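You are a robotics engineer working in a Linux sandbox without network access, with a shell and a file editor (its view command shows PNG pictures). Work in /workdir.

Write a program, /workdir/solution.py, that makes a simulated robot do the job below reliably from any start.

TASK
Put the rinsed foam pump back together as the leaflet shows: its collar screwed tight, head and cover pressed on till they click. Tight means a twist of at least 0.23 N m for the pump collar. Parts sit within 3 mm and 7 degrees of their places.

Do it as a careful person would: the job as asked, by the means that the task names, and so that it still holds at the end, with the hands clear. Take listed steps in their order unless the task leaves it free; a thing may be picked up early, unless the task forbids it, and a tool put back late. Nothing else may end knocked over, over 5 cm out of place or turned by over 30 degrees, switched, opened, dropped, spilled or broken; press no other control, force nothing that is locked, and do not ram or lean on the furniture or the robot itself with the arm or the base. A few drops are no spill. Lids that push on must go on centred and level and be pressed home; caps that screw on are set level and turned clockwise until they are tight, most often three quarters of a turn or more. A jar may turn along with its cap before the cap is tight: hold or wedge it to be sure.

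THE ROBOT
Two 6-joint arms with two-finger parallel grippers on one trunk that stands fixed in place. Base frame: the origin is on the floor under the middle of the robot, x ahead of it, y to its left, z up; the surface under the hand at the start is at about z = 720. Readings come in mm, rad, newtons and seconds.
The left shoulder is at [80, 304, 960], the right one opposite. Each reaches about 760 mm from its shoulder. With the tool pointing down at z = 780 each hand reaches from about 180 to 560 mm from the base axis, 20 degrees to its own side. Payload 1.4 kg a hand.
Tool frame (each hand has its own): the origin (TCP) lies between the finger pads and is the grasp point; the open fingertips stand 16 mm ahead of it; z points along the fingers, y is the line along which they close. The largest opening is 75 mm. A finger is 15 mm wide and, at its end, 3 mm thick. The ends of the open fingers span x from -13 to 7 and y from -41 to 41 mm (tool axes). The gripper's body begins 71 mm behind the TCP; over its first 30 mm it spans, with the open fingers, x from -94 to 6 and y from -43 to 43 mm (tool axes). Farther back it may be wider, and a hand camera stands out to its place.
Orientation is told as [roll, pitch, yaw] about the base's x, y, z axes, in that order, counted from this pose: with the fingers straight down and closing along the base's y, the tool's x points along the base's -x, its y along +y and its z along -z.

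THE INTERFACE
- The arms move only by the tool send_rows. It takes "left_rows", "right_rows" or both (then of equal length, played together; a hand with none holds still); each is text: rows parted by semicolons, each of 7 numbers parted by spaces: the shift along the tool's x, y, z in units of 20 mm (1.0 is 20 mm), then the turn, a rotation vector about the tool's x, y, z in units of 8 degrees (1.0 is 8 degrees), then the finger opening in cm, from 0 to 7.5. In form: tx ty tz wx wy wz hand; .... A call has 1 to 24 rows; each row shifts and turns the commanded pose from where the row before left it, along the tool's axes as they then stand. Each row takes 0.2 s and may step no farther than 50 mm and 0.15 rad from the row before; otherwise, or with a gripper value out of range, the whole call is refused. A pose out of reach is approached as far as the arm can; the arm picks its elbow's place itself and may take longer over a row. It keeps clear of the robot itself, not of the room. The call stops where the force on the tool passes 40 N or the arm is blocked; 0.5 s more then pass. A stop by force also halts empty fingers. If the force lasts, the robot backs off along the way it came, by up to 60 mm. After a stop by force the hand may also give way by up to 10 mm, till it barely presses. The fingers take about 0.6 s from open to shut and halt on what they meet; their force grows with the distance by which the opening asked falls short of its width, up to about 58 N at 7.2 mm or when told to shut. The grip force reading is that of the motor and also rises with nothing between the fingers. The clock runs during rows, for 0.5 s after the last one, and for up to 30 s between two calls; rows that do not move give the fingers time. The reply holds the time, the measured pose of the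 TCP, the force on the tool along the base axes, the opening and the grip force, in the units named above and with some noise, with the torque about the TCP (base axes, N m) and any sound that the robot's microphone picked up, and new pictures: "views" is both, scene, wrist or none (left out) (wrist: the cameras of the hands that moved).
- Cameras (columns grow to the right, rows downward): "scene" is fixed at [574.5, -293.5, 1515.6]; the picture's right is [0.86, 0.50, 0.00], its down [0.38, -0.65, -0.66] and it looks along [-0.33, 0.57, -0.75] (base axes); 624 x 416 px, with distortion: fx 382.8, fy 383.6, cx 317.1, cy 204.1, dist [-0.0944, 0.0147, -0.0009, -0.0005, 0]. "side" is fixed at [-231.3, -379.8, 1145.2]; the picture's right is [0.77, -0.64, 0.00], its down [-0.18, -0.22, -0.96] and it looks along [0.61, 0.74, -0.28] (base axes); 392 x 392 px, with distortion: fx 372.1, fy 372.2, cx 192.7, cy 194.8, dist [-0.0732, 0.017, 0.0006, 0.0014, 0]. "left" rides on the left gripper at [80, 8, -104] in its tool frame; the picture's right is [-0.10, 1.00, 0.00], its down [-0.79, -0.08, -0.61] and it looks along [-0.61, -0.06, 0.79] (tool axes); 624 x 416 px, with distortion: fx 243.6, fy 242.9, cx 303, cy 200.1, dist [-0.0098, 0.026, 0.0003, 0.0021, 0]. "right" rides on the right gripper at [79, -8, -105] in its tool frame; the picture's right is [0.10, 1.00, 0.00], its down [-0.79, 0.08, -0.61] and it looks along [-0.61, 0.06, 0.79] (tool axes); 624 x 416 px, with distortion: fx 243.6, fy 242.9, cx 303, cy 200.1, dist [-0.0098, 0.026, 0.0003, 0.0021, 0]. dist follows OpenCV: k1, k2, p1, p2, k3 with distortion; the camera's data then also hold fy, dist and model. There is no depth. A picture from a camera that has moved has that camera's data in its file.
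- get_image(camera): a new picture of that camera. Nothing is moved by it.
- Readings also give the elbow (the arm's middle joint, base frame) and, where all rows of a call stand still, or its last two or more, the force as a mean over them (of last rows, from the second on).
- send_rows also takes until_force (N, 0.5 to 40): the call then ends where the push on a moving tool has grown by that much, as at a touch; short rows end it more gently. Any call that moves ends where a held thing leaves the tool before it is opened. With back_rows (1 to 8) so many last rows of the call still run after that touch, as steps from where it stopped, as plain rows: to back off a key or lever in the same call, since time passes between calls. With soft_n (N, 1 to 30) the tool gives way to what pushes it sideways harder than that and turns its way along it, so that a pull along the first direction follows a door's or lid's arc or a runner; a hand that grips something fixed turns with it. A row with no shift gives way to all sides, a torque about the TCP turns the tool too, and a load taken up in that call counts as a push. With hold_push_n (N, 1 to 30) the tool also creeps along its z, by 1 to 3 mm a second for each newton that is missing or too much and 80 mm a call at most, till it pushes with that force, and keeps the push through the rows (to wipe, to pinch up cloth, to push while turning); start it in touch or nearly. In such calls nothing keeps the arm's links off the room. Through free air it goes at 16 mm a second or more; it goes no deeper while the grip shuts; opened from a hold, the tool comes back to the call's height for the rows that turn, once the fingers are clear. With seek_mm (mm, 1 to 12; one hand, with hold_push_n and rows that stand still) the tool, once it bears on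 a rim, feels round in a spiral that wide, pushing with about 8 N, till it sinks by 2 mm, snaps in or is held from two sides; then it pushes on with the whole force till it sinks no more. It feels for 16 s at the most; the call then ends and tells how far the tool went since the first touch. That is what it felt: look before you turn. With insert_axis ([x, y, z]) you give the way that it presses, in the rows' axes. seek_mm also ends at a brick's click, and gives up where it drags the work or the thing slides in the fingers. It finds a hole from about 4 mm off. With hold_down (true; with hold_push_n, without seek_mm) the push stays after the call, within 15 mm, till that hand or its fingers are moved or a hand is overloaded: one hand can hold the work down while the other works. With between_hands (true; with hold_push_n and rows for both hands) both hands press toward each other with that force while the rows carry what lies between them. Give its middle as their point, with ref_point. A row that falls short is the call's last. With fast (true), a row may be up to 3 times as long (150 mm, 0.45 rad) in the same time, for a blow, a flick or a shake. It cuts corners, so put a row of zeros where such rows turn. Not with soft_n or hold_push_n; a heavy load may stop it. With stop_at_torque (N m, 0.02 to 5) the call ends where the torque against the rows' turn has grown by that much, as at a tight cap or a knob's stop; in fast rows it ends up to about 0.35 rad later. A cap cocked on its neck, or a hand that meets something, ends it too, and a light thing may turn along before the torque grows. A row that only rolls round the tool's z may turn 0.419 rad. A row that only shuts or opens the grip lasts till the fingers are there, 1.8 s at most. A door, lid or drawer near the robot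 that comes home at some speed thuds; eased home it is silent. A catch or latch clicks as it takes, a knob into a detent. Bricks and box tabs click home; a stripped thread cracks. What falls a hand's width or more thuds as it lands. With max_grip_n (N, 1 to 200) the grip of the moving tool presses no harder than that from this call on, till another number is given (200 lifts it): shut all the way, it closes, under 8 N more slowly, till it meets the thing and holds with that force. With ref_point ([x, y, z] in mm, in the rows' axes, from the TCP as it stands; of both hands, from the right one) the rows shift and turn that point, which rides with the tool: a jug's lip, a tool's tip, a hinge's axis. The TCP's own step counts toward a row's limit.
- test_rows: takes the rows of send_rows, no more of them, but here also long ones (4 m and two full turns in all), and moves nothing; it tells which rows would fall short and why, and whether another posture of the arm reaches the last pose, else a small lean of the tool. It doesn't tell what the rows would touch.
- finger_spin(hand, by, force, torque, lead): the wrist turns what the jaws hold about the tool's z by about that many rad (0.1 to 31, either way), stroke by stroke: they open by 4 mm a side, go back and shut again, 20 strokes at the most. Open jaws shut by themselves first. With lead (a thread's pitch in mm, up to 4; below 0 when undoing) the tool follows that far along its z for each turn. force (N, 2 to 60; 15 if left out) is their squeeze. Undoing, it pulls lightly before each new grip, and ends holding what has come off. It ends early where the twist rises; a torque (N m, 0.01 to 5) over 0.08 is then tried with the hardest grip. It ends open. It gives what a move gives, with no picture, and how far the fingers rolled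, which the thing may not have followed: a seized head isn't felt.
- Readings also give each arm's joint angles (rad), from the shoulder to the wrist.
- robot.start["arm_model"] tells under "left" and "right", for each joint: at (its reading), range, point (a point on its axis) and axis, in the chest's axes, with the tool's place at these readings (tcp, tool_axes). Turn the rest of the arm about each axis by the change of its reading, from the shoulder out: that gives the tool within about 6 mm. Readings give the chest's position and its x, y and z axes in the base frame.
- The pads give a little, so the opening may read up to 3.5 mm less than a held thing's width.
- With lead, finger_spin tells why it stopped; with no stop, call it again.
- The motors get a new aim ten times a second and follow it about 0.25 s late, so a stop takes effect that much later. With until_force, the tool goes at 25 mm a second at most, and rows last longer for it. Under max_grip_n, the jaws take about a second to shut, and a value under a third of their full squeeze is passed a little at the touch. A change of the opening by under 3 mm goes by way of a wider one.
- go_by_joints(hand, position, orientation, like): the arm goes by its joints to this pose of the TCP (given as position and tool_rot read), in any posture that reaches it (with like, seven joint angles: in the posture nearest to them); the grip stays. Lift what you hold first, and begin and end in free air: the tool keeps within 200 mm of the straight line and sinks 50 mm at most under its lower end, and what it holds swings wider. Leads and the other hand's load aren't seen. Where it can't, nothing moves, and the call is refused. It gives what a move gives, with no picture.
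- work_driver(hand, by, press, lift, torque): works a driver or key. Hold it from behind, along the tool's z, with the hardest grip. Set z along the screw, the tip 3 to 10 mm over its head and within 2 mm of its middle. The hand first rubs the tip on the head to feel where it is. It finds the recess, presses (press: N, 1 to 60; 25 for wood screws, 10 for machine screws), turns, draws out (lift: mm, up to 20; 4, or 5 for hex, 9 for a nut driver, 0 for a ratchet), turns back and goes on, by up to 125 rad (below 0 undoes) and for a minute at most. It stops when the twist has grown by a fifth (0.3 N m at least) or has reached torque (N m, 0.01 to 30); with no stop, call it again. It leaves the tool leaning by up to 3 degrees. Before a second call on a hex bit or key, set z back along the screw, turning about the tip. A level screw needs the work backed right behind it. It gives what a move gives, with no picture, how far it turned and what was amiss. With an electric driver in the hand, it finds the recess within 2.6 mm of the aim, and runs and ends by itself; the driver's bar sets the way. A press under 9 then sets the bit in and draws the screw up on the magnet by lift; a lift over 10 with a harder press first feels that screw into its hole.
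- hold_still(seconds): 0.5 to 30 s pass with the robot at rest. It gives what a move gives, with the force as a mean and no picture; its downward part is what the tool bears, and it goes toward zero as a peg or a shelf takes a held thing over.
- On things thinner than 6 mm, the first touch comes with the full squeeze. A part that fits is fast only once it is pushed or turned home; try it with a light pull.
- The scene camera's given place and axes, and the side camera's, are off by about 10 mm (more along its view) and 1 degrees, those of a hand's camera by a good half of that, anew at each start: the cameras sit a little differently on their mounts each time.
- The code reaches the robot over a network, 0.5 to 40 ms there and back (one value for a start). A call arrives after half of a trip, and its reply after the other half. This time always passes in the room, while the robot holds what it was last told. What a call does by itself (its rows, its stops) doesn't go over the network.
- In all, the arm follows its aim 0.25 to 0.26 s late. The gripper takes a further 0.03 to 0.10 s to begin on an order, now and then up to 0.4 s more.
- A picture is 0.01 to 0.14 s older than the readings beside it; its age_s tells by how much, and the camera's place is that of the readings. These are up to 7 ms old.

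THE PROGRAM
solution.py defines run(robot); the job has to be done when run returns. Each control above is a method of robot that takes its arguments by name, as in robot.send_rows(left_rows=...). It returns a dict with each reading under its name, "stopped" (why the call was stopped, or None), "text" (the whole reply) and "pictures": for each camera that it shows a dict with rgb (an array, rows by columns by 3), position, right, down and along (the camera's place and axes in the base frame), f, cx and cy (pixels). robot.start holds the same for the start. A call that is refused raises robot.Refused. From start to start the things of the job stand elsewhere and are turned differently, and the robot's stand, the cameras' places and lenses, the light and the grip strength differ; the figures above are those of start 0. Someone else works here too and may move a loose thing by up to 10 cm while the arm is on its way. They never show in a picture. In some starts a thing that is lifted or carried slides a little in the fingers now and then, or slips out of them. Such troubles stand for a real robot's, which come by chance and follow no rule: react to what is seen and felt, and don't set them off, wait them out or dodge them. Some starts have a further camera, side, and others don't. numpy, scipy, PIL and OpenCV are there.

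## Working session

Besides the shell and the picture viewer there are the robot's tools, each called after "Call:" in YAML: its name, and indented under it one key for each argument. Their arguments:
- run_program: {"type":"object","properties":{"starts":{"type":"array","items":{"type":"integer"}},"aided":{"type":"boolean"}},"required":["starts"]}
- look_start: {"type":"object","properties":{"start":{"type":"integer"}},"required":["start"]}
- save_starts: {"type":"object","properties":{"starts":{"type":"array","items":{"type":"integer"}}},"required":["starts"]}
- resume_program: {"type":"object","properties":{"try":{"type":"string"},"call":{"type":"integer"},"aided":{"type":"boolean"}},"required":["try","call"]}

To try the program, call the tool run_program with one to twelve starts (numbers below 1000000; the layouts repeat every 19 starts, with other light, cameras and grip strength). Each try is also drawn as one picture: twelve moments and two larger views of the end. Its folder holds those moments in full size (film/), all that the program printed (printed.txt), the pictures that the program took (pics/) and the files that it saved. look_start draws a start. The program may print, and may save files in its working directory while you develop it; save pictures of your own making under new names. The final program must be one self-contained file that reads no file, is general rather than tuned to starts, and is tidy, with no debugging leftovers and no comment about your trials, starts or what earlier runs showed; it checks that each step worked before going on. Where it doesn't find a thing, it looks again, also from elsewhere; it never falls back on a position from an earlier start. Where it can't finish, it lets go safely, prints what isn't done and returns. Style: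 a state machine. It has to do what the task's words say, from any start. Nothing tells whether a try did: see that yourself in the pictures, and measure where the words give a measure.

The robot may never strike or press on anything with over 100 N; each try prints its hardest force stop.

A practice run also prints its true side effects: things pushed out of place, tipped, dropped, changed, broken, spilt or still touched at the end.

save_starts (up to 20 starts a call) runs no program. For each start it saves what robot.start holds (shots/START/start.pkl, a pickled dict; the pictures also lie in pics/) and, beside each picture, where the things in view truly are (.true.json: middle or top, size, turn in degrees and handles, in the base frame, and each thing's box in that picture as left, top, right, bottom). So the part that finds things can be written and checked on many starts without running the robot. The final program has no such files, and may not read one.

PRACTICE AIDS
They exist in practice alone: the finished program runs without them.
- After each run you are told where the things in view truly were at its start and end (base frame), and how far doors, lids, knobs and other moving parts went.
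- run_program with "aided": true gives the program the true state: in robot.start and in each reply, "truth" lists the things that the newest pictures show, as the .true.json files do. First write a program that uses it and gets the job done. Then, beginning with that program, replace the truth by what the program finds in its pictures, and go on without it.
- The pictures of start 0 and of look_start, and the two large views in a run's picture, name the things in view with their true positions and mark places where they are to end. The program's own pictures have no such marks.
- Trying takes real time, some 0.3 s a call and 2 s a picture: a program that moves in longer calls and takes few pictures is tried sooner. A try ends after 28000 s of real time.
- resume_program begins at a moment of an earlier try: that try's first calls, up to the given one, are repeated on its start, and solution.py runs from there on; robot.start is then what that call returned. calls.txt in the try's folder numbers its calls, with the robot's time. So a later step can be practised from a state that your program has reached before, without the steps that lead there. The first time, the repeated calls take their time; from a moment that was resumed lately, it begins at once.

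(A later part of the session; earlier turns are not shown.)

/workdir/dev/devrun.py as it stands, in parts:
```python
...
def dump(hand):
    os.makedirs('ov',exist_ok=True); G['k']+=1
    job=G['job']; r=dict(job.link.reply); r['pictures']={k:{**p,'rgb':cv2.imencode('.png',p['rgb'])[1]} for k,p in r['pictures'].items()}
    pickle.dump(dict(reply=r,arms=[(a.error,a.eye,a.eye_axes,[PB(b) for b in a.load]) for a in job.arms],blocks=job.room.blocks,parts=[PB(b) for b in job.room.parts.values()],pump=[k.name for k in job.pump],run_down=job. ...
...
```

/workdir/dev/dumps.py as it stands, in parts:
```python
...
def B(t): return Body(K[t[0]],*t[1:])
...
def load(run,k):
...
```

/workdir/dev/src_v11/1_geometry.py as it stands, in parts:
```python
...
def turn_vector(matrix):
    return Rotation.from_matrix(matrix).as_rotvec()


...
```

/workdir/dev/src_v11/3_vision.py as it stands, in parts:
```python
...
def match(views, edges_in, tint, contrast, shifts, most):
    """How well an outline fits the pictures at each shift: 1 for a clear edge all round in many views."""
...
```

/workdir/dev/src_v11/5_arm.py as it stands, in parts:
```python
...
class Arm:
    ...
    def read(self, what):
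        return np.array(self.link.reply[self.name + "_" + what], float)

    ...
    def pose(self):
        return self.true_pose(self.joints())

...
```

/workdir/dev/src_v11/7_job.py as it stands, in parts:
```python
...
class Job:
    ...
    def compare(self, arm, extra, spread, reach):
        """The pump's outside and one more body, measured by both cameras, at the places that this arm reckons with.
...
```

```bash
cd /workdir/dev; cat src/3_vision.py
```

```text
# ---------------------------------------------------------------- pictures

class Lens:
    def __init__(self, picture):
        self.focal = np.array([picture["f"], picture.get("fy", picture["f"])], float)
        self.centre = np.array([picture["cx"], picture["cy"]], float)
        self.bend = picture.get("dist", [0.0] * 5)

    def pixels(self, points):
        depth = np.maximum(points[..., 2], 0.3 * norm(points[..., :2]) + 1e-6)
        x, y = points[..., 0] / depth, points[..., 1] / depth
        r = x * x + y * y
        k1, k2, p1, p2, k3 = self.bend
        gain = 1 + r * (k1 + r * (k2 + r * k3))
        return np.stack([x * gain + 2 * p1 * x * y + p2 * (r + 2 * x * x),
                         y * gain + p1 * (r + 2 * y * y) + 2 * p2 * x * y], -1) * self.focal + self.centre

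    def ray(self, pixel):
        ray = np.r_[(pixel - self.centre) / self.focal, 1.0]
        for _ in range(12):
            ray[:2] += 0.8 * (pixel - self.pixels(ray)) / self.focal
        return unit(ray)


def sample(image, pixels, outside=0.0):
    flat = pixels.reshape(-1, 2).astype(np.float32)
    padded = np.vstack([flat, np.zeros((1024 - len(flat) % 1024, 2), np.float32)]).reshape(-1, 1024, 2)
    values = cv2.remap(image, padded, None, cv2.INTER_LINEAR, borderValue=outside)
    return values.ravel()[:len(flat)].reshape(pixels.shape[:-1])


def find_edges(image, pixels, normals, reach, signed=True):
    """Along each normal, the offset of the image's nearest steep fall, and its steepness."""
    steps = span(reach + 1.5, 0.5)
    lines = pixels[:, None] + steps[None, :, None] * normals[:, None]
    beside = 0.8 * normals[:, None, ::-1] * [1, -1]
    values = (2 * sample(image, lines) + sample(image, lines + beside) + sample(image, lines - beside)) / 4
    fall = values[:, :-2] - values[:, 2:]
    fall = (fall[:, :-2] + 2 * fall[:, 1:-1] + fall[:, 2:]) / 4
    fall = fall if signed else np.abs(fall)
    steps = steps[3:-3]
    before, here, after = fall[:, :-2], fall[:, 1:-1], fall[:, 2:]
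    merit = np.where((here >= before) & (here >= after), here, 0) * np.exp(-0.5 * (steps / reach) ** 2)
    best = np.arange(len(pixels)), merit.argmax(1)
    offset = steps[best[1]] + 0.25 * (before - after)[best] / np.minimum((before - 2 * here + after)[best], -1e-6)
    found = merit[best] > 0
    return offset * found, here[best] * found


def find_mount(picture, eye, axes, side, gap):
    """Corrects a hand camera's place in its tool frame by the outline of the fingers."""
    lens = Lens(picture)
    dark = -np.log(picture["rgb"].astype(np.float32).mean(2) + 20)
    points, tangents, hands = [], [], []
    for outline, way in zip(FINGER_OUTLINES, (-1, 1)):
        corners = (outline + [0, way * gap / 2, 0]) * [1, side, 1]
        for a, b in zip(corners, corners[1:]):
            count = int(np.clip(norm(b - a) / 3.5, 1, 14))
            points += [a + f * (b - a) for f in (np.arange(count) + 1.5) / (count + 2)]
            tangents += [unit(b - a)] * count
            hands += [-way * side] * count
    points, tangents, hands = np.array(points), np.array(tangents), np.array(hands)

    def outline_at(change):
        rot = axes @ turn(change[3:] / 100)
        pixels = lens.pixels((points - eye - change[:3]) @ rot)
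        along = unit(lens.pixels((points + 0.1 * tangents - eye - change[:3]) @ rot) - pixels)
        return pixels, along[:, ::-1] * [1, -1] * hands[:, None]

    shifts = grid(span(14, 1.5), span(14, 1.5), span(24, 2)) @ axes.T
    pixels, normals = lens.pixels((points - eye - shifts[:, None]) @ axes), outline_at(np.zeros(6))[1]
    soft = cv2.GaussianBlur(dark, (0, 0), 1.5)
    merit = np.minimum(sample(soft, pixels - 3 * normals) - sample(soft, pixels + 3 * normals), 0.6).mean(1)
    change = np.r_[shifts[merit.argmax()], 0, 0, 0]
    dark = -picture["rgb"].astype(np.float32).mean(2)
    for reach in (6, 4, 3, 2, 1.5):
        pixels, normals = outline_at(change)
        offset, steep = find_edges(dark, pixels, normals, reach)
        found = pixels + offset[:, None] * normals
        change = least_squares(
            lambda c: np.r_[((outline_at(c)[0] - found) * normals).sum(1) * (steep > 6), c[:3] / 30, c[3:] / 3],
            change, loss="cauchy", f_scale=0.15 * reach).x
    return eye + change[:3], axes @ turn(change[3:] / 100)


class View:
    """A picture of a hand's camera, with the robot's own parts masked out."""

    def __init__(self, picture, arm):
        self.lens, self.arm, self.joints = Lens(picture), arm, arm.joints()
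        self.raw, self.channels = picture["rgb"], {}
        sparse = self.raw[::3, ::3].astype(np.float32)
        lit = sparse[sparse.min(2) >= np.percentile(sparse.min(2), 55)] + 1
        self.white = np.median(lit / lit.mean(1, keepdims=True), 0) * max(np.percentile(lit.mean(1), 25), 30)
        self.place(np.zeros(3))
        self.mask()

    @property
    def rgb(self):
        return self.raw * np.float32(1 / self.white)

    def place(self, shift):
        """Places the camera by the arm's present calibration, and by shift beyond that."""
        tcp, rot = self.arm.true_pose(self.joints)
        self.shift, self.eye, self.axes = shift, tcp + rot @ self.arm.eye + shift, rot @ self.arm.eye_axes

    def mask(self):
        hidden = np.zeros(self.raw.shape[:2], np.uint8)
        ring = unit(grid(*[(-1, -0.4, 0.4, 1)] * 3))
        for balls in [own + np.r_[self.shift, 0] for own in self.arm.outline()[:3]] + self.arm.other.outline():
            balls = balls[(balls[:, :3] - self.eye) @ self.axes[:, 2] > 15]
            if len(balls):
                rim = self.project(balls[:, None, :3] + (balls[:, None, 3:] + 0.7) * ring).reshape(-1, 2)
                cv2.fillConvexPoly(hidden, cv2.convexHull(np.clip(rim, -3000, 3000).astype(np.int32)), 1)
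        hidden[[0, -1]] = hidden[:, [0, -1]] = 1
        self.open = 1 - cv2.dilate(hidden, np.ones((5, 5), np.uint8)).astype(np.float32)

    def project(self, points):
        return self.lens.pixels((points - self.eye) @ self.axes)

    def shows(self, points):
        return sample(self.open, self.project(points)) > 0.5

    def channel(self, tint, blur=0.0):
        key = None if tint is None else tuple(tint), blur
        if key not in self.channels:
            if blur:
                image = cv2.GaussianBlur(self.channel(tint), (0, 0), blur)
            elif tint is None:
                image = 8 * np.sqrt(np.maximum(cv2.cornerMinEigenVal(np.log(self.rgb.mean(2) + 0.3), 3), 0))
                image = cv2.GaussianBlur(np.minimum(image, 0.5), (0, 0), 1.0)
            else:
                image = self.rgb @ np.float32(tint)
            self.channels = {**dict(list(self.channels.items())[-2:]), key: image}
        return self.channels[key]

    def grain(self):
        """The direction of even faint edges, as the cosine and sine of twice their normal's angle."""
        if "grain" not in self.channels:
            soft = cv2.GaussianBlur(np.log(self.rgb.mean(2) + 0.3), (0, 0), 1.0)
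            down, right = np.gradient(soft)
            power = right * right + down * down + 0.008 ** 2
            self.channels["grain"] = (right * right - down * down) / power, 2 * right * down / power
        return self.channels["grain"]

    def normals(self, points, tangents, outward):
        """Pixels of edge points and their normals in the picture, outward where that is known."""
        pixels = self.project(points)
        normals = unit(self.project(points + 0.1 * tangents) - pixels)[:, ::-1] * [1, -1]
        inward = ((self.project(points + 0.1 * outward) - pixels) * normals).sum(1) < 0
        return pixels, np.where(inward[:, None], -normals, normals)

    def edges_of(self, body, others=()):
        axes, foot = frame(body.axis), body.at(0)
        points, tangents, outward = body.kind.edges((self.eye - foot) @ axes) @ axes.T
        keep = (foot[2] + points[:, 2] > body.floor) & ~self.arm.room.behind_holder(self.eye, foot + points)
        for other in others:
            if other is not body and not other.kind.clear:
                keep[keep] = ~self.covered(foot + points[keep], other)
        return foot + points[keep], tangents[keep], outward[keep]

    def covered(self, points, body):
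        """Which points lie behind an opaque body."""
        axes, foot = frame(body.axis), body.at(0)
        sight = (self.eye - points) @ axes
        reach = np.arange(1.5, 160, 1.5)
        return body.kind.hit(body.kind.section, (points - foot) @ axes, unit(sight), reach)

    def sets_off(self, body):
        """Whether a part stands out as its tint says. A pale one does so only against the table."""
        return not body.kind.pale or unit(body.middle - self.eye)[2] < -0.7


# ---------------------------------------------------------------- finding things

def match(views, edges_in, tint, contrast, shifts, most):
    """How well an outline fits the pictures at each shift: 1 for a clear edge all round in many views."""
    total, weight = np.zeros(len(shifts)), np.zeros(len(shifts))
    for view in views:
        points, tangents, outward = edges_in(view)
        chosen = np.nonzero(outward.any(1))[0]
        if len(chosen) < 4 or not view.shows(points[chosen[::len(chosen) // 3], None] + shifts[::11]).any():
            continue
        chosen = chosen[np.linspace(0, len(chosen) - 1, min(most, len(chosen))).astype(int)]
        normals = 1.6 * view.normals(points[chosen], tangents[chosen], outward[chosen])[1]
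        pixels = view.project((points[chosen] + shifts[:, None]).astype(np.float32))
        image, seen = view.channel(tint, 1.0), sample(view.open, pixels)
        step = np.tanh((sample(image, pixels - normals) - sample(image, pixels + normals)) / contrast)
        share = min(1.0, 300 / norm(points.mean(0) - view.eye)) ** 2
        total += share * (step * seen).mean(1)
        weight += share * seen.mean(1)
    return total / (weight + 0.3)


def merits_among(view, body, others, shifts, most=90):
    """How well a body fits one view at each shift, counting less where little of it can be seen."""
    points, tangents, outward = view.edges_of(body, others)
    faint = body.kind.faint
    chosen = np.nonzero(view.shows(points) & (outward.any(1) | faint))[0]
    if len(chosen) < 4:
        return np.zeros(len(shifts))
    chosen = chosen[np.linspace(0, len(chosen) - 1, min(most if faint else 50, len(chosen))).astype(int)]
    normals = view.normals(points[chosen], tangents[chosen], outward[chosen])[1]
    pixels = view.project((points[chosen] + shifts[:, None]).astype(np.float32))
    merit = 0.0
    if faint:
        (cosine, sine), (x, y) = view.grain(), normals.T
        merit = sample(cosine, pixels) * (x * x - y * y) + sample(sine, pixels) * 2 * x * y
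    if view.sets_off(body):
        image, normals = view.channel(body.tint_among(others), 1.0), 1.6 * normals * outward[chosen].any(1)[:, None]
        step = np.tanh((sample(image, pixels - normals) - sample(image, pixels + normals)) / body.kind.contrast)
        merit = (merit + step) / (1 + 0.5 * faint)
    return (merit * sample(view.open, pixels)).sum(1) / (len(chosen) + 8)


def best_shift(views, body, shifts, most=60):
    """The body at the one of the shifts where it fits the views best, with its merit there as its score."""
    if body.kind.faint:
        merits = [merits_among(view, body, (), shifts, most) for view in views]
        merit = sum(merits, np.zeros(len(shifts))) / (len(views) + 0.1)
    else:
        merit = match(views, lambda view: view.edges_of(body), body.kind.tint, body.kind.contrast, shifts, most)
    return replace(body, middle=body.middle + shifts[merit.argmax()], score=merit.max())


def sightings(view, group, others, reach):
    """The few shifts at which a group of bodies fits a view best, their merits, and how firm each is.

    The last one stands for the group not being seen at all.
    """
    axes, steps = frame(unit(group[-1].middle - view.eye)), span(reach, 1)
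    depths = span(reach, 6)
    shifts = grid(depths, steps, steps)[:, [1, 2, 0]] @ axes.T
    merits = sum(merits_among(view, body, others, shifts) for body in group).reshape(len(depths), -1)
    best = merits.max(0).astype(np.float32)
    peaks = np.nonzero(best == cv2.dilate(best.reshape(len(steps), -1), np.ones((5, 5))).ravel())[0]
    peaks = peaks[np.argsort(-best[peaks])[:6]]
    firm = axes @ np.diag(1 / np.array([1.2, 1.2, 10]) ** 2) @ axes.T
    return (np.vstack([shifts[merits.argmax(0)[peaks] * len(best) + peaks], np.zeros(3)]), np.r_[best[peaks], 0.12],
            np.array([firm] * len(peaks) + [0 * firm]))


def likeliest(sighted, mixes, spreads):
    """The shifts that explain one of each set of sightings best, and the merits of those taken.

    Each set sees the sum of the unknown shifts that its row of mixes gives.
    """
    matrix, pull, cost = np.diag(1 / np.ravel(spreads) ** 2.0)[None], np.zeros((1, np.size(spreads))), np.zeros(1)
    for (shifts, merits, firm), mix in zip(sighted, mixes):
        seen, drawn = np.kron(mix, np.eye(3)), np.einsum("kij,kj->ki", firm, shifts)
        matrix = (matrix[:, None] + seen.T @ firm @ seen).reshape(-1, *matrix.shape[1:])
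        pull = (pull[:, None] + drawn @ seen).reshape(-1, pull.shape[1])
        cost = (cost[:, None] + (drawn * shifts).sum(1) - 50 * merits).ravel()
    answers = np.linalg.solve(matrix, pull[..., None])[..., 0]
    best = (cost - (pull * answers).sum(1)).argmin()
    taken = np.unravel_index(best, [len(merits) for _, merits, _ in sighted])
    return answers[best].reshape(-1, 3), np.array([merits[k] for (_, merits, _), k in zip(sighted, taken)])


def measure(view, body, reach, others):
    """Edge points of a body, the normals and pixels at which they are found, and their weights."""
    points, tangents, outward = view.edges_of(body, others)
    keep = view.shows(points) & (outward.any(1) | (reach < 2.2 and body.kind.tint is not None))
    outline = outward[keep].any(1)
    if outline.sum() < 4:
        return None
    pixels, normals = view.normals(points[keep], tangents[keep], outward[keep])
    offset, steep = find_edges(view.channel(body.tint_among(others)), pixels, normals, reach, view.sets_off(body))
    inner_offset, inner_steep = find_edges(view.channel(GREY), pixels, normals, reach, signed=False)
    usual = max(0.6 * np.percentile(steep[outline], 70), 0.25 * body.kind.contrast)
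    weights = np.where(outline, np.clip(steep / usual, 0, 1), 0.4 * np.clip(inner_steep / 0.06, 0, 1)) ** 2
    found = pixels + np.where(outline, offset, inner_offset)[:, None] * normals
    return points[keep], normals, found, weights, outline


def fit(views, bodies, spreads, loose=(), reaches=(5, 3.5, 2.5, 1.5, 1.5)):
    """Moves bodies onto the edges in the views. The loose views' cameras shift too, and tilt about the last body.

    spreads holds for each body how far its middle may be off in x, y and z, and its axis in rad
    (then, if that differs, its heading).
    Each body comes back with the share of its outline that was found as its score.
    """
    start, bodies = bodies, [replace(body) for body in bodies]
    pivot, tilts = start[-1].middle, np.zeros((len(loose), 3))
    camera_spreads = [(5, 5, 5, 0.03, 0.03, 1e-4)] * len(loose)
    stiff = 1 / np.concatenate([np.r_[s[:4], s[3], s[-1]] for s in spreads] + camera_spreads) ** 2
    for reach in reaches:
        hits, counts = np.zeros(len(bodies)), np.zeros(len(bodies))
        matrix = np.diag(stiff)
        pull = stiff * np.concatenate(
            [np.r_[was.middle - now.middle, np.cross(now.axis, was.axis)] for was, now in zip(start, bodies)]
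            + [-np.r_[view.shift, tilt] for view, tilt in zip(loose, tilts)])
        slopes, misses, weights = [np.zeros((0, len(stiff)))], [np.zeros(0)], [np.zeros(0)]
        for (k, body), view in product(enumerate(bodies), views):
            edges = measure(view, body, reach, bodies)
            if edges is None:
                continue
            points, normals, found, weight, outline = edges
            pixels = view.project(points)
            gain = np.stack([((view.project(points + 0.1 * e) - pixels) * normals).sum(1) * 10 for e in np.eye(3)], 1)
            slope = np.zeros((len(points), len(stiff)))
            slope[:, 6 * k:6 * k + 6] = np.c_[gain, np.cross(points - body.middle, gain)]
            if view in loose:
                column = 6 * (len(bodies) + loose.index(view))
                slope[:, column:column + 6] = -np.c_[gain, np.cross(points - pivot, gain)]
            miss = ((found - pixels) * normals).sum(1)
            slopes, misses, weights = slopes + [slope], misses + [miss], weights + [weight]
            hits[k] += ((np.abs(miss) < 1.0) & (weight > 0.25) & outline).sum()
            counts[k] += outline.sum()
        slopes, misses, weights = np.vstack(slopes), np.concatenate(misses), np.concatenate(weights)
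        change = np.zeros(len(stiff))
        for _ in range(4):
            trust = weights / (1 + ((misses - slopes @ change) / (0.3 * reach)) ** 2)
            change = np.linalg.solve(matrix + slopes.T @ (slopes * trust[:, None]), pull + slopes.T @ (trust * misses))
        for k, body in enumerate(bodies):
            body.middle = body.middle + change[6 * k:6 * k + 3]
            body.axis = turn(change[6 * k + 3:6 * k + 6]) @ body.axis
            body.score = hits[k] / (counts[k] + 3)
        for view, tilt, step in zip(loose, tilts, change[6 * len(bodies):].reshape(-1, 6)):
            tilt += step[3:]
            view.place(view.shift + step[:3])
            view.eye, view.axes = pivot + turn(tilt) @ (view.eye - pivot), turn(tilt) @ view.axes
    return bodies


def as_laid_out(kind, xy):
    """A part the way it is put ready: upright, and the pin in its holder."""
    return standing(kind, xy, HOLDER_PLATE, HOLDER_RAIL + 2) if kind is PIN else standing(kind, xy)


def colour_masks(view):
    red, green, blue = np.moveaxis(view.rgb, 2, 0)
    light = red + green + blue + 0.25
    warm, leaf = (red - green) / light, (green - blue) / light
    return {PISTON: (green - np.maximum(red, blue)) / light > 0.06,
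            COLLAR: (leaf > 0.14) & (green > 0.66 * red),
            MESH: (warm + leaf > 0.2) & (green < 0.62 * red) & (leaf > 0.06),
            PIN: (warm > 0.13) & (leaf < 0.04)}


def coloured_parts(view):
    """The standing, strongly coloured parts in a single picture whose camera may be well off."""
    found = []
    for kind, mask in colour_masks(view).items():
        _, _, stats, centres = cv2.connectedComponentsWithStats((mask & (view.open > 0.5)).astype(np.uint8))
        for area, centre in zip(stats[1:, 4], centres[1:]):
            ray = view.axes @ view.lens.ray(centre)
            if area < 8 or ray[2] > -0.3:
                continue
            body = as_laid_out(kind, (0, 0))
            level = body.middle[2] + (10 if kind is PIN else 0)
            distance = (level - view.eye[2]) / ray[2]
            size = area * (distance / view.lens.focal[0]) ** 2 * (ray @ view.axes[:, 2]) ** 3
            if 0.5 < size / (np.pi * kind.radius ** 2) < 4:
                body.middle[:2] = (view.eye + distance * ray)[:2]
                body = best_shift([view], body, grid(span(10, 1), span(10, 1), [0]))
                body, = fit([view], [body], [(10, 10, 10, 0.01)], reaches=(2.5, 1.5, 1.5))
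                if body.score > 0.55:
                    found.append(body)
    return found


def bearing(view, body):
    return view, body.kind, body.middle, view.project(body.middle)


def adjust(arms, bearings):
    """Fits the arms' errors so that all bearings of a standing part meet in one place."""
    kinds = list(dict.fromkeys(kind for _, kind, _, _ in bearings))
    heights = [as_laid_out(kind, (0, 0)).middle[2] for kind in kinds]
    places = [np.median([middle[:2] for _, k, middle, _ in bearings if k is kind], 0) for kind in kinds]
    groups = [[b for b in bearings if b[0].arm is arm] for arm in arms]

    def misses(x):
        middles = np.c_[x[30:].reshape(-1, 2), heights]
        out = []
        for arm, error, group in zip(arms, x[:30].reshape(2, 15), groups):
            out.append(0.3 * error / ERROR_SPREAD)
            if group:
                tcp, rot = arm.true_pose(np.array([b[0].joints for b in group]), error)
                sight = middles[[kinds.index(b[1]) for b in group]] - tcp - rot @ arm.eye
                pixels = group[0][0].lens.pixels((sight[:, None] @ rot @ arm.eye_axes)[:, 0])
                out.append((pixels - [b[3] for b in group]).ravel())
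        return np.concatenate(out)

    x = np.concatenate([arm.error for arm in arms] + places)
    for loss, scale in (("soft_l1", 3.0), ("cauchy", 1.0)):
        x = least_squares(misses, x, loss=loss, f_scale=scale).x
    for arm, error in zip(arms, x[:30].reshape(2, 15)):
        arm.error = error
    return dict(zip(kinds, x[30:].reshape(-1, 2)))


def agreeing(bearings, within):
    """For each kind, the largest group of bearings that point to about one place."""
    kept = []
    for kind in dict.fromkeys(b[1] for b in bearings):
        own = [b for b in bearings if b[1] is kind]
        places = np.array([b[2][:2] for b in own])
        near = norm(places[:, None] - places) < within
        kept += [b for b, close in zip(own, near[near.sum(1).argmax()]) if close and near.sum(1).max() > 1]
    return kept
```

```bash
cd /workdir/dev; cat t_tint.py; ls ../runs/0[45]*/ov/*cmp_collar.jpg | wc -l; sed -n 1,338p src/6_plans.py | grep -n "def plan_watch" -A48; cat src/5_arm.py | sed -n 95,257p
```

```text
import os; os.environ['OMP_NUM_THREADS']=os.environ['OPENBLAS_NUM_THREADS']='1'
from dumps import *; import time
from multiprocessing import Pool
cv2.setNumThreads(1)
NEW=dict(pump.TINT_ON_COLLAR); M={}
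def tr(what,*a):
    if what=='merits': M['m']=a[0]
pump.trace=tr
def one(j):
    f=j[:j.rindex('/')+5]+'.pkl'; out=[]
    for new in (0,1):
        job,d=load('',f)
        if COLLAR not in job.pump or not d['args']: return None
        pump.TINT_ON_COLLAR.clear(); pump.TINT_ON_COLLAR.update(NEW if new else {})
        arm=job.hand; job.unchecked=False
        try: b=job.compare(arm,B(d['args'][0]),*d['args'][1])
        except Setback as e: return j,str(e)
        held=list(b.values())[-1]; rec=b.get(JOINTS[held.kind].receiver,b[BOTTLE]); o=rec.at(rec.kind.height)-(SEAT[rec.kind]+rec.kind.height)*UP; T=d['T']; t=T.get(held.kind.name); r=T.get(rec.kind.name) or T.get('bottle')
        out.append(dict(foot=(held.at(0)-o)[2],d=(o-held.middle)[:2],tilt=np.degrees(angle_between(held.axis,UP)),m=M['m'],s={k.name[:3]:round(x.score,2) for k,x in b.items()},kind=held.kind.name+('' if arm.load else 'C'),T=t and r and np.subtract(r['centre'],t['centre'])[:2]))
    return j,out
fs=sorted(f for p in sys.argv[1:] for f in glob.glob('/workdir/runs/%s/ov/*_cmp_*.jpg'%p))
R=[r for r in Pool(2).map(one,fs) if r]
pickle.dump(R,open('/tmp/tint.pkl','wb'))
for j,o in R:
    if isinstance(o,str): print(j,o); continue
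    a,b=o
    if norm(a['d']-b['d'])>0.5 or abs(a['foot']-b['foot'])>0.7: print(j[14:],a['d'],b['d'],a['T'],round(a['foot'],1),round(b['foot'],1),a['m'],b['m'],b['s'])
for kind in sorted({o[0]['kind'] for j,o in R if not isinstance(o,str)}):
    S=[o for j,o in R if not isinstance(o,str) and o[0]['kind']==kind and o[0]['T'] is not None]
    print(kind,len(S),'err',[round(float(np.median([norm(o[i]['d']-o[i]['T']) for o in S])),2) for i in (0,1)],'m0',[np.percentile([o[i]['m'][0] for o in S],[0,50]) for i in (0,1)],'m2',[np.percentile([o[i]['m'][2] for o in S],[0,50]) for i in (0,1)],{k:[round(float(np.mean([o[i]['s'][k] for o in S if k in o[i]['s']])),2) for i in (0,1)] for k in S[0][0]['s']})
423
237:def plan_watch(arm, mouth, merits, paths, rots):
238-    """Which of an arm's paths to take, and a pose from which the other hand then watches from the side."""
239-    rises, distances = (0.2, 0.4, 0.6), (150, 180, 215, 260)
240-    view_merits, view_tcps, view_rots, sights = viewpoints(arm.other, mouth, rises, distances, SEAT)
241-    view_joints = arm.other.solve(view_tcps, view_rots)
242-    coming = np.linspace(arm.other.solve(*arm.other.parked), view_joints, 8, axis=1)[:, 3:-1]
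243-    best = -np.inf, None, None
244-    for k in np.argsort(-merits)[:24:2]:
245-        if merits[k] == -np.inf or not len(sights):
246-            break
247-        joints = arm.solve(paths[k], np.array([rots[k]] * len(paths[k])))
248-        beside = arm.balls(joints, arm.gap + 12, arm.load).reshape(-1, 4)
249-        own_sight = unit((mouth - paths[k, 0] - rots[k] @ arm.eye) * [1, 1, 0])
250-        across = np.abs(np.cross(own_sight, unit(sights * [1, 1, 0]))[:, 2])
251-        merit = merits[k] + view_merits + 3 * np.minimum(across, 0.92)
252-        chosen = np.argsort(-merit)[:400]
253-        free = arm.other.clearance(view_joints[chosen], 75.0, without=(*SEAT, "table"), beside=beside)
254-        merit = np.where(free > 14, merit[chosen] + np.minimum(free, 35) / 25, -np.inf)
255-        chosen, merit = chosen[np.argsort(-merit)[:200:5]], -np.sort(-merit)[:200:5]
256-        free = arm.other.clearance(coming[chosen].reshape(-1, 6), 75.0, without=(*SEAT, "table"), beside=beside)
257-        merit += np.minimum(free.reshape(len(chosen), -1).min(1), 0) / 25
258-        if merit.max() > best[0]:
259-            v = chosen[merit.argmax()]
260-            best = merit.max(), k, (view_tcps[v], view_rots[v])
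261-    if best[1] is None:
262-        raise Setback("there is no room for both hands at the pump")
263-    return best[1:]
264-
265-
266-def plan_insertion(arm, goal, rise, mouth):
267-    """The inserting hand's last pose, and the pose of the other hand that watches."""
268-    merits, tcps, rots = placings(arm, arm.load[0], arm.gap, goal, rise)
269-    top = goal.middle[2] + rise - (rots[0] @ arm.load[0].middle)[2]
270-    paths = tcps[:, None] + np.linspace(0, max(top - tcps[0, 2], 50), 3)[:, None] * UP
271-    k, watch = plan_watch(arm, mouth, merits, paths, rots)
272-    return (tcps[k], rots[k]), watch
273-
274-
275-def collar_poses(xy, yaws, lift=0.0, lean=0.0):
276-    rot = facing(yaws, lean)
277-    return np.r_[xy[:2], TABLE + SEAT[COLLAR] + COLLAR.pinch + lift] - PINCH_DEPTH * rot[..., 2], rot
278-
279-
280-def stroke_range(arm, xy):
281-    """The widest run of yaws through which a hand can turn the collar, from the highest down."""
282-    yaws = np.arctan2(*(xy - arm.base[:2])[::-1]) - span(2.4, 0.07)
283-    tcp, rot = collar_poses(xy, yaws)
284-    able = ease(arm, tcp[:, None] + np.array([0 * UP, 45 * UP]), rot[:, None], 75.0, SEAT) > 0.9
285-    runs = np.split(np.arange(len(yaws)), np.nonzero(np.diff(able))[0] + 1)
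        """
        free = np.full(len(q), -100.0)
        good = joint_room(q) > 0.03
        if good.any():
            balls = self.balls(q[good], gap, load)[:, 2:]
            space = self.room.distance(balls[..., :3], (*without, "table") if low else without)
            space = np.where(balls[..., 2] - balls[..., 3] < TABLE, np.minimum(space, balls[..., 2] - TABLE), space)
            upper = balls[:, :1, :3] - self.base
            hand = balls[:, 5:, :3] - self.base
            share = np.clip((hand * upper).sum(-1, keepdims=True) / LINKS[0] ** 2, 0, 1)
            space[:, 5:] = np.minimum(space[:, 5:], norm(hand - share * upper) - 46)
            for k in range(0, len(balls), 32) if beside is not None else ():
                apart = (cdist(balls[k:k + 32, :, :3].reshape(-1, 3), beside[:, :3]) - beside[:, 3]).min(1)
                space[k:k + 32] = np.minimum(space[k:k + 32], apart.reshape(-1, space.shape[1]))
            free[good] = (space - balls[..., 3]).min(1)
        return free

    def shuns(self, q):
        """For each row of joints, how often the arm has failed to get to about there."""
        return (np.abs(q[..., None, :] - np.reshape(self.barred, (-1, 6))).max(-1) < 0.15).sum(-1)

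    def row(self, shift, rotation):
        return " ".join(f"{v:.4f}" for v in (*shift / 20, *np.degrees(rotation) / 8, self.opening / 10))

    def play(self, tcps, rots, **options):
        """Runs through read poses. False where a stop that the options asked for ended it early."""
        tcp, rot = self.reading()
        rows = []
        for next_tcp, next_rot in zip(tcps, rots):
            shift, rotation = rot.T @ (next_tcp - tcp), turn_vector(rot.T @ next_rot)
            count = 1 + int(max(norm(shift) / 48, norm(rotation) / 0.147))
            rows += [self.row(turn(-k / count * rotation) @ shift / count, rotation / count) for k in range(count)]
            tcp, rot = next_tcp, next_rot
        for first in range(0, len(rows), 24):
            self.link.send(**{self.name + "_rows": ";".join(rows[first:first + 24])}, **options)
            if self.load and not self.holds():
                raise Setback(f"the {self.load[0].kind.name} left the fingers")
            if "out of reach" in self.link.reply["text"]:
                self.barred.append(inverse(self.base, tcp, rot))
                raise Setback(f"the {self.name} arm could not get there")
            if self.link.reply["stopped"]:
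                if "until_force" in options:
                    return False
                raise Setback(self.link.reply["stopped"])
        return True

    def holds(self):
        return self.gap > max(0.6 * self.held_gap - 0.5, 0.6)

    @staticmethod
    def eased(steps):
        share = np.linspace(0, 1, 2 + int(1.5 * steps))[1:, None]
        return share * share * (3 - 2 * share)

    def line(self, tcp, rot=None, step=20, **options):
        """Goes straight to a pose. Each call also makes up for what the last one fell short."""
        q = self.solve(tcp, self.pose()[1] if rot is None else rot)
        if joint_room(q) < -0.05:
            raise Setback(f"a pose is out of the {self.name} arm's reach")
        (start, start_rot), (end, end_rot, _) = self.reading(), forward(self.base, q)
        rotation = turn_vector(start_rot.T @ end_rot)
        share = self.eased(max(norm(end - start) / step, norm(rotation) / min(0.13, step / 100)))
        return self.play(start + share * (end - start), start_rot @ turn(share * rotation), **options)

    def settle(self, tcp, rot, within=1.2):
        """Makes up for sag and friction, but does not go on pushing against something."""
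        rest = self.read("ft_force")
        for _ in range(3):
            if norm(self.pose()[0] - tcp) < within or norm(self.read("ft_force") - rest) > 7:
                break
            self.line(tcp, rot, step=8)

    def nudge(self, shift):
        """A small shift in a single row, which scatters less than a longer motion does."""
        tcp, rot = self.reading()
        self.play([tcp + rot @ self.pose()[1].T @ shift], [rot])

    def twist(self, angle):
        """Turns the hand about the plumb line through what it pinches."""
        rotation = self.pose()[1].T @ (angle * UP)
        pinch = np.array([0, 0, PINCH_DEPTH])
        self.link.send(**{self.name + "_rows": self.row(pinch - turn(rotation) @ pinch, rotation)})

    def swing(self, goal):
        """Goes to some joints with all of them turning evenly."""
        start = self.joints()
        self.trail = self.trail[-7:] + [start]
        tcps, rots, _ = forward(self.base, start + np.linspace(0, 1, 21)[:, None] * (goal - start))
        turns = norm(turn_vector(rots[1:] @ rots[:-1].transpose(0, 2, 1)))
        steps = 20 * max(norm(np.diff(tcps, axis=0)).max() / (25 if self.load else 40), turns.max() / 0.14)
        self.play(*forward(self.base, start + self.eased(steps) * (goal - start))[:2])

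    def travel(self, tcp, rot):
        """Goes to a pose by a way that keeps clear of everything."""
        goal = self.solve(tcp, rot)
        if np.abs(goal - self.joints()).max() > 0.015:
            for q in self.route(self.joints(), goal):
                self.swing(q)

    def route(self, start, goal):
        """Joints to pass from start to goal: the cheapest way through a web whose legs are checked as needed."""
        beside = self.other.balls(self.other.joints(), load=self.other.load)
        ends = np.array([start, goal])
        end_free, end_tcps = self.clearance(ends, None, self.load, (), beside), self.true_pose(ends)[0]
        if end_free[1] < min(-6, end_free[0]):
            self.barred.append(goal)
            raise Setback(f"there is no room for the {self.name} arm where it should go")
        near = np.vstack([self.ways_out(q) for q in ends])
        spread = np.random.default_rng(len(self.barred)).normal(0, 0.35, (8,) + near.shape)
        nodes = np.vstack([near, *(near + spread), *self.trail])
        nodes = np.vstack([ends, nodes[self.clearance(nodes, None, self.load, (), beside) > 2]])
        costs, checked = cdist(nodes, nodes, "chebyshev") + 0.15, set()
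        while len(checked) < 900:
            before = dijkstra(costs, indices=1, return_predecessors=True)[1]
            path = [0]
            while path[-1] != 1 and path[-1] >= 0:
                path.append(before[path[-1]])
            if path[-1] < 0:
                break
            legs = [leg for leg in zip(path, path[1:]) if frozenset(leg) not in checked]
            if not legs:
                return nodes[path[1:]]
            for a, b in legs:
                way = np.linspace(nodes[a], nodes[b], 3 + int(costs[a, b] / 0.05))
                wanted = np.minimum(20, (end_free + 0.3 * norm(self.true_pose(way)[0][:, None] - end_tcps)).min(1) - 1)
                free = self.clearance(way, None, self.load, (), beside)
                blocked = ((free - np.minimum(wanted, 0.5 * wanted)).min() < -1 or free[1:-1].min() < -50
                           or self.shuns(way[cdist(way, ends, "chebyshev").min(1) > 0.3]).any())
                costs[a, b] = costs[b, a] = np.inf if blocked else costs[a, b] + 0.3 * max((wanted - free).max(), 0)
                checked.add(frozenset((a, b)))
        self.barred.append(goal)
        raise ShutIn(f"the {self.name} arm has no clear way")

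    def ways_out(self, q):
        """Joints to pass on leaving q: above it, behind it, and drawn in toward the shoulder."""
        tcp, rot = self.true_pose(q)
        drawn_in = np.array([q[0], -0.15, 0.2, -0.2, 0.0, q[5]])
        back = tcp + np.array([30 * UP, 70 * UP, 140 * UP, -50 * rot[:, 2], -90 * rot[:, 2] + 30 * UP,
                               90 * unit((self.base - tcp) * [1, 1, 0]) + 30 * UP])
        return np.vstack([self.solve(back, np.array([rot] * len(back))), (q + drawn_in) / 2, drawn_in])

    def park(self):
        """Goes out of the way. Where the other arm shuts it in, that one goes first."""
        try:
            self.travel(*self.parked)
        except ShutIn:
            self.other.travel(*self.other.parked)
            self.travel(*self.parked)

    def grip(self, opening, squeeze=None):
        self.opening = float(np.clip(opening, 0, 75))
        options = {"max_grip_n": squeeze} if squeeze else {}
        self.link.send(**{self.name + "_rows": self.row(np.zeros(3), np.zeros(3))}, **options)

    def close_on(self, width, squeeze):
        """Shuts the fingers on a part, by short steps on a slim one so as not to strike it."""
        stages = np.arange(width + 1, self.gap - 3, 3.2)[3::-1]
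        if width < 14 and len(stages):
            rows = ";".join(f"0 0 0 0 0 0 {opening / 10:.2f}" for opening in stages)
            self.link.send(**{self.name + "_rows": rows}, max_grip_n=squeeze)
        self.grip(0, squeeze)
```

```bash
cd /workdir/dev; cat > t_col.py <<'E'
import os; os.environ['OMP_NUM_THREADS']=os.environ['OPENBLAS_NUM_THREADS']='1'
from dumps import *; import re
from multiprocessing import Pool
cv2.setNumThreads(1)
def cases(pats):
    out=[]
    for f in sorted(sum((glob.glob('/workdir/runs/%s_*/log.txt'%r) for r in pats),[])):
        L=open(f).read().split('\n'); run=f.split('/')[-2]; on=False; cur=None
        for l in L:
            if re.match('[A-Z]',l):
                on=l.startswith('INSERT collar'); 
                if on: cur=[]; out.append((run,cur))
            elif on:
                m=re.match(r'  (\d+)_cmp_collar',l)
                if m: cur.append([int(m[1]),None,''])
                elif l.startswith('    steer') and cur: cur[-1][1]='ok'; cur[-1][2]=l.split()[-1]
                elif l.startswith('  caught') and cur: cur[-1][1]='caught'
    return out
def one(a):
    run,k=a; job,d=load(run,k); arm=job.hand; job.unchecked=False
    if not d['args']: return None
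    try: b=job.compare(arm,B(d['args'][0]),*d['args'][1])
    except Exception as e: return None
    own,side=job.sights
    return dict(b={k.name:(x.middle,x.axis,x.score) for k,x in b.items()},T=d['T'],own=own.eye-own.shift,side=side.eye-own.shift,rot=arm.pose()[1],tcp=arm.pose()[0],hand=arm.name,lift=job.height_error,
        otilt=turn_vector(own.axes@(arm.pose()[1]@arm.eye_axes).T),stilt=turn_vector(side.axes@(arm.other.pose()[1]@arm.other.eye_axes).T))
if __name__=='__main__':
    C=cases(sys.argv[1:]); keys=[(r,c[0]) for r,cs in C for c in cs[:4]]
    R=dict(zip(keys,Pool(2).map(one,keys))); pickle.dump((C,R),open('/tmp/col.pkl','wb')); print(len(C),len(R))
E
time python3 t_col.py 04[3-9] 05?; python3 - <<'E'
import pickle
C,R=pickle.load(open('/tmp/col.pkl','rb'))
print([r for r in R.values() if r and r['T']][0]['T']['collar'])
E
```

```text
59 146
{'name': 'pump collar', 'centre': [359.0, 242.0, 916.0], 'size': [51.0, 51.0, 30.0], 'yaw': -55.0, 'tilt': 1, 'foot_top_z': [901.0, 931.0]}
real	1m10.407s
user	2m5.255s
sys	0m5.027s
```

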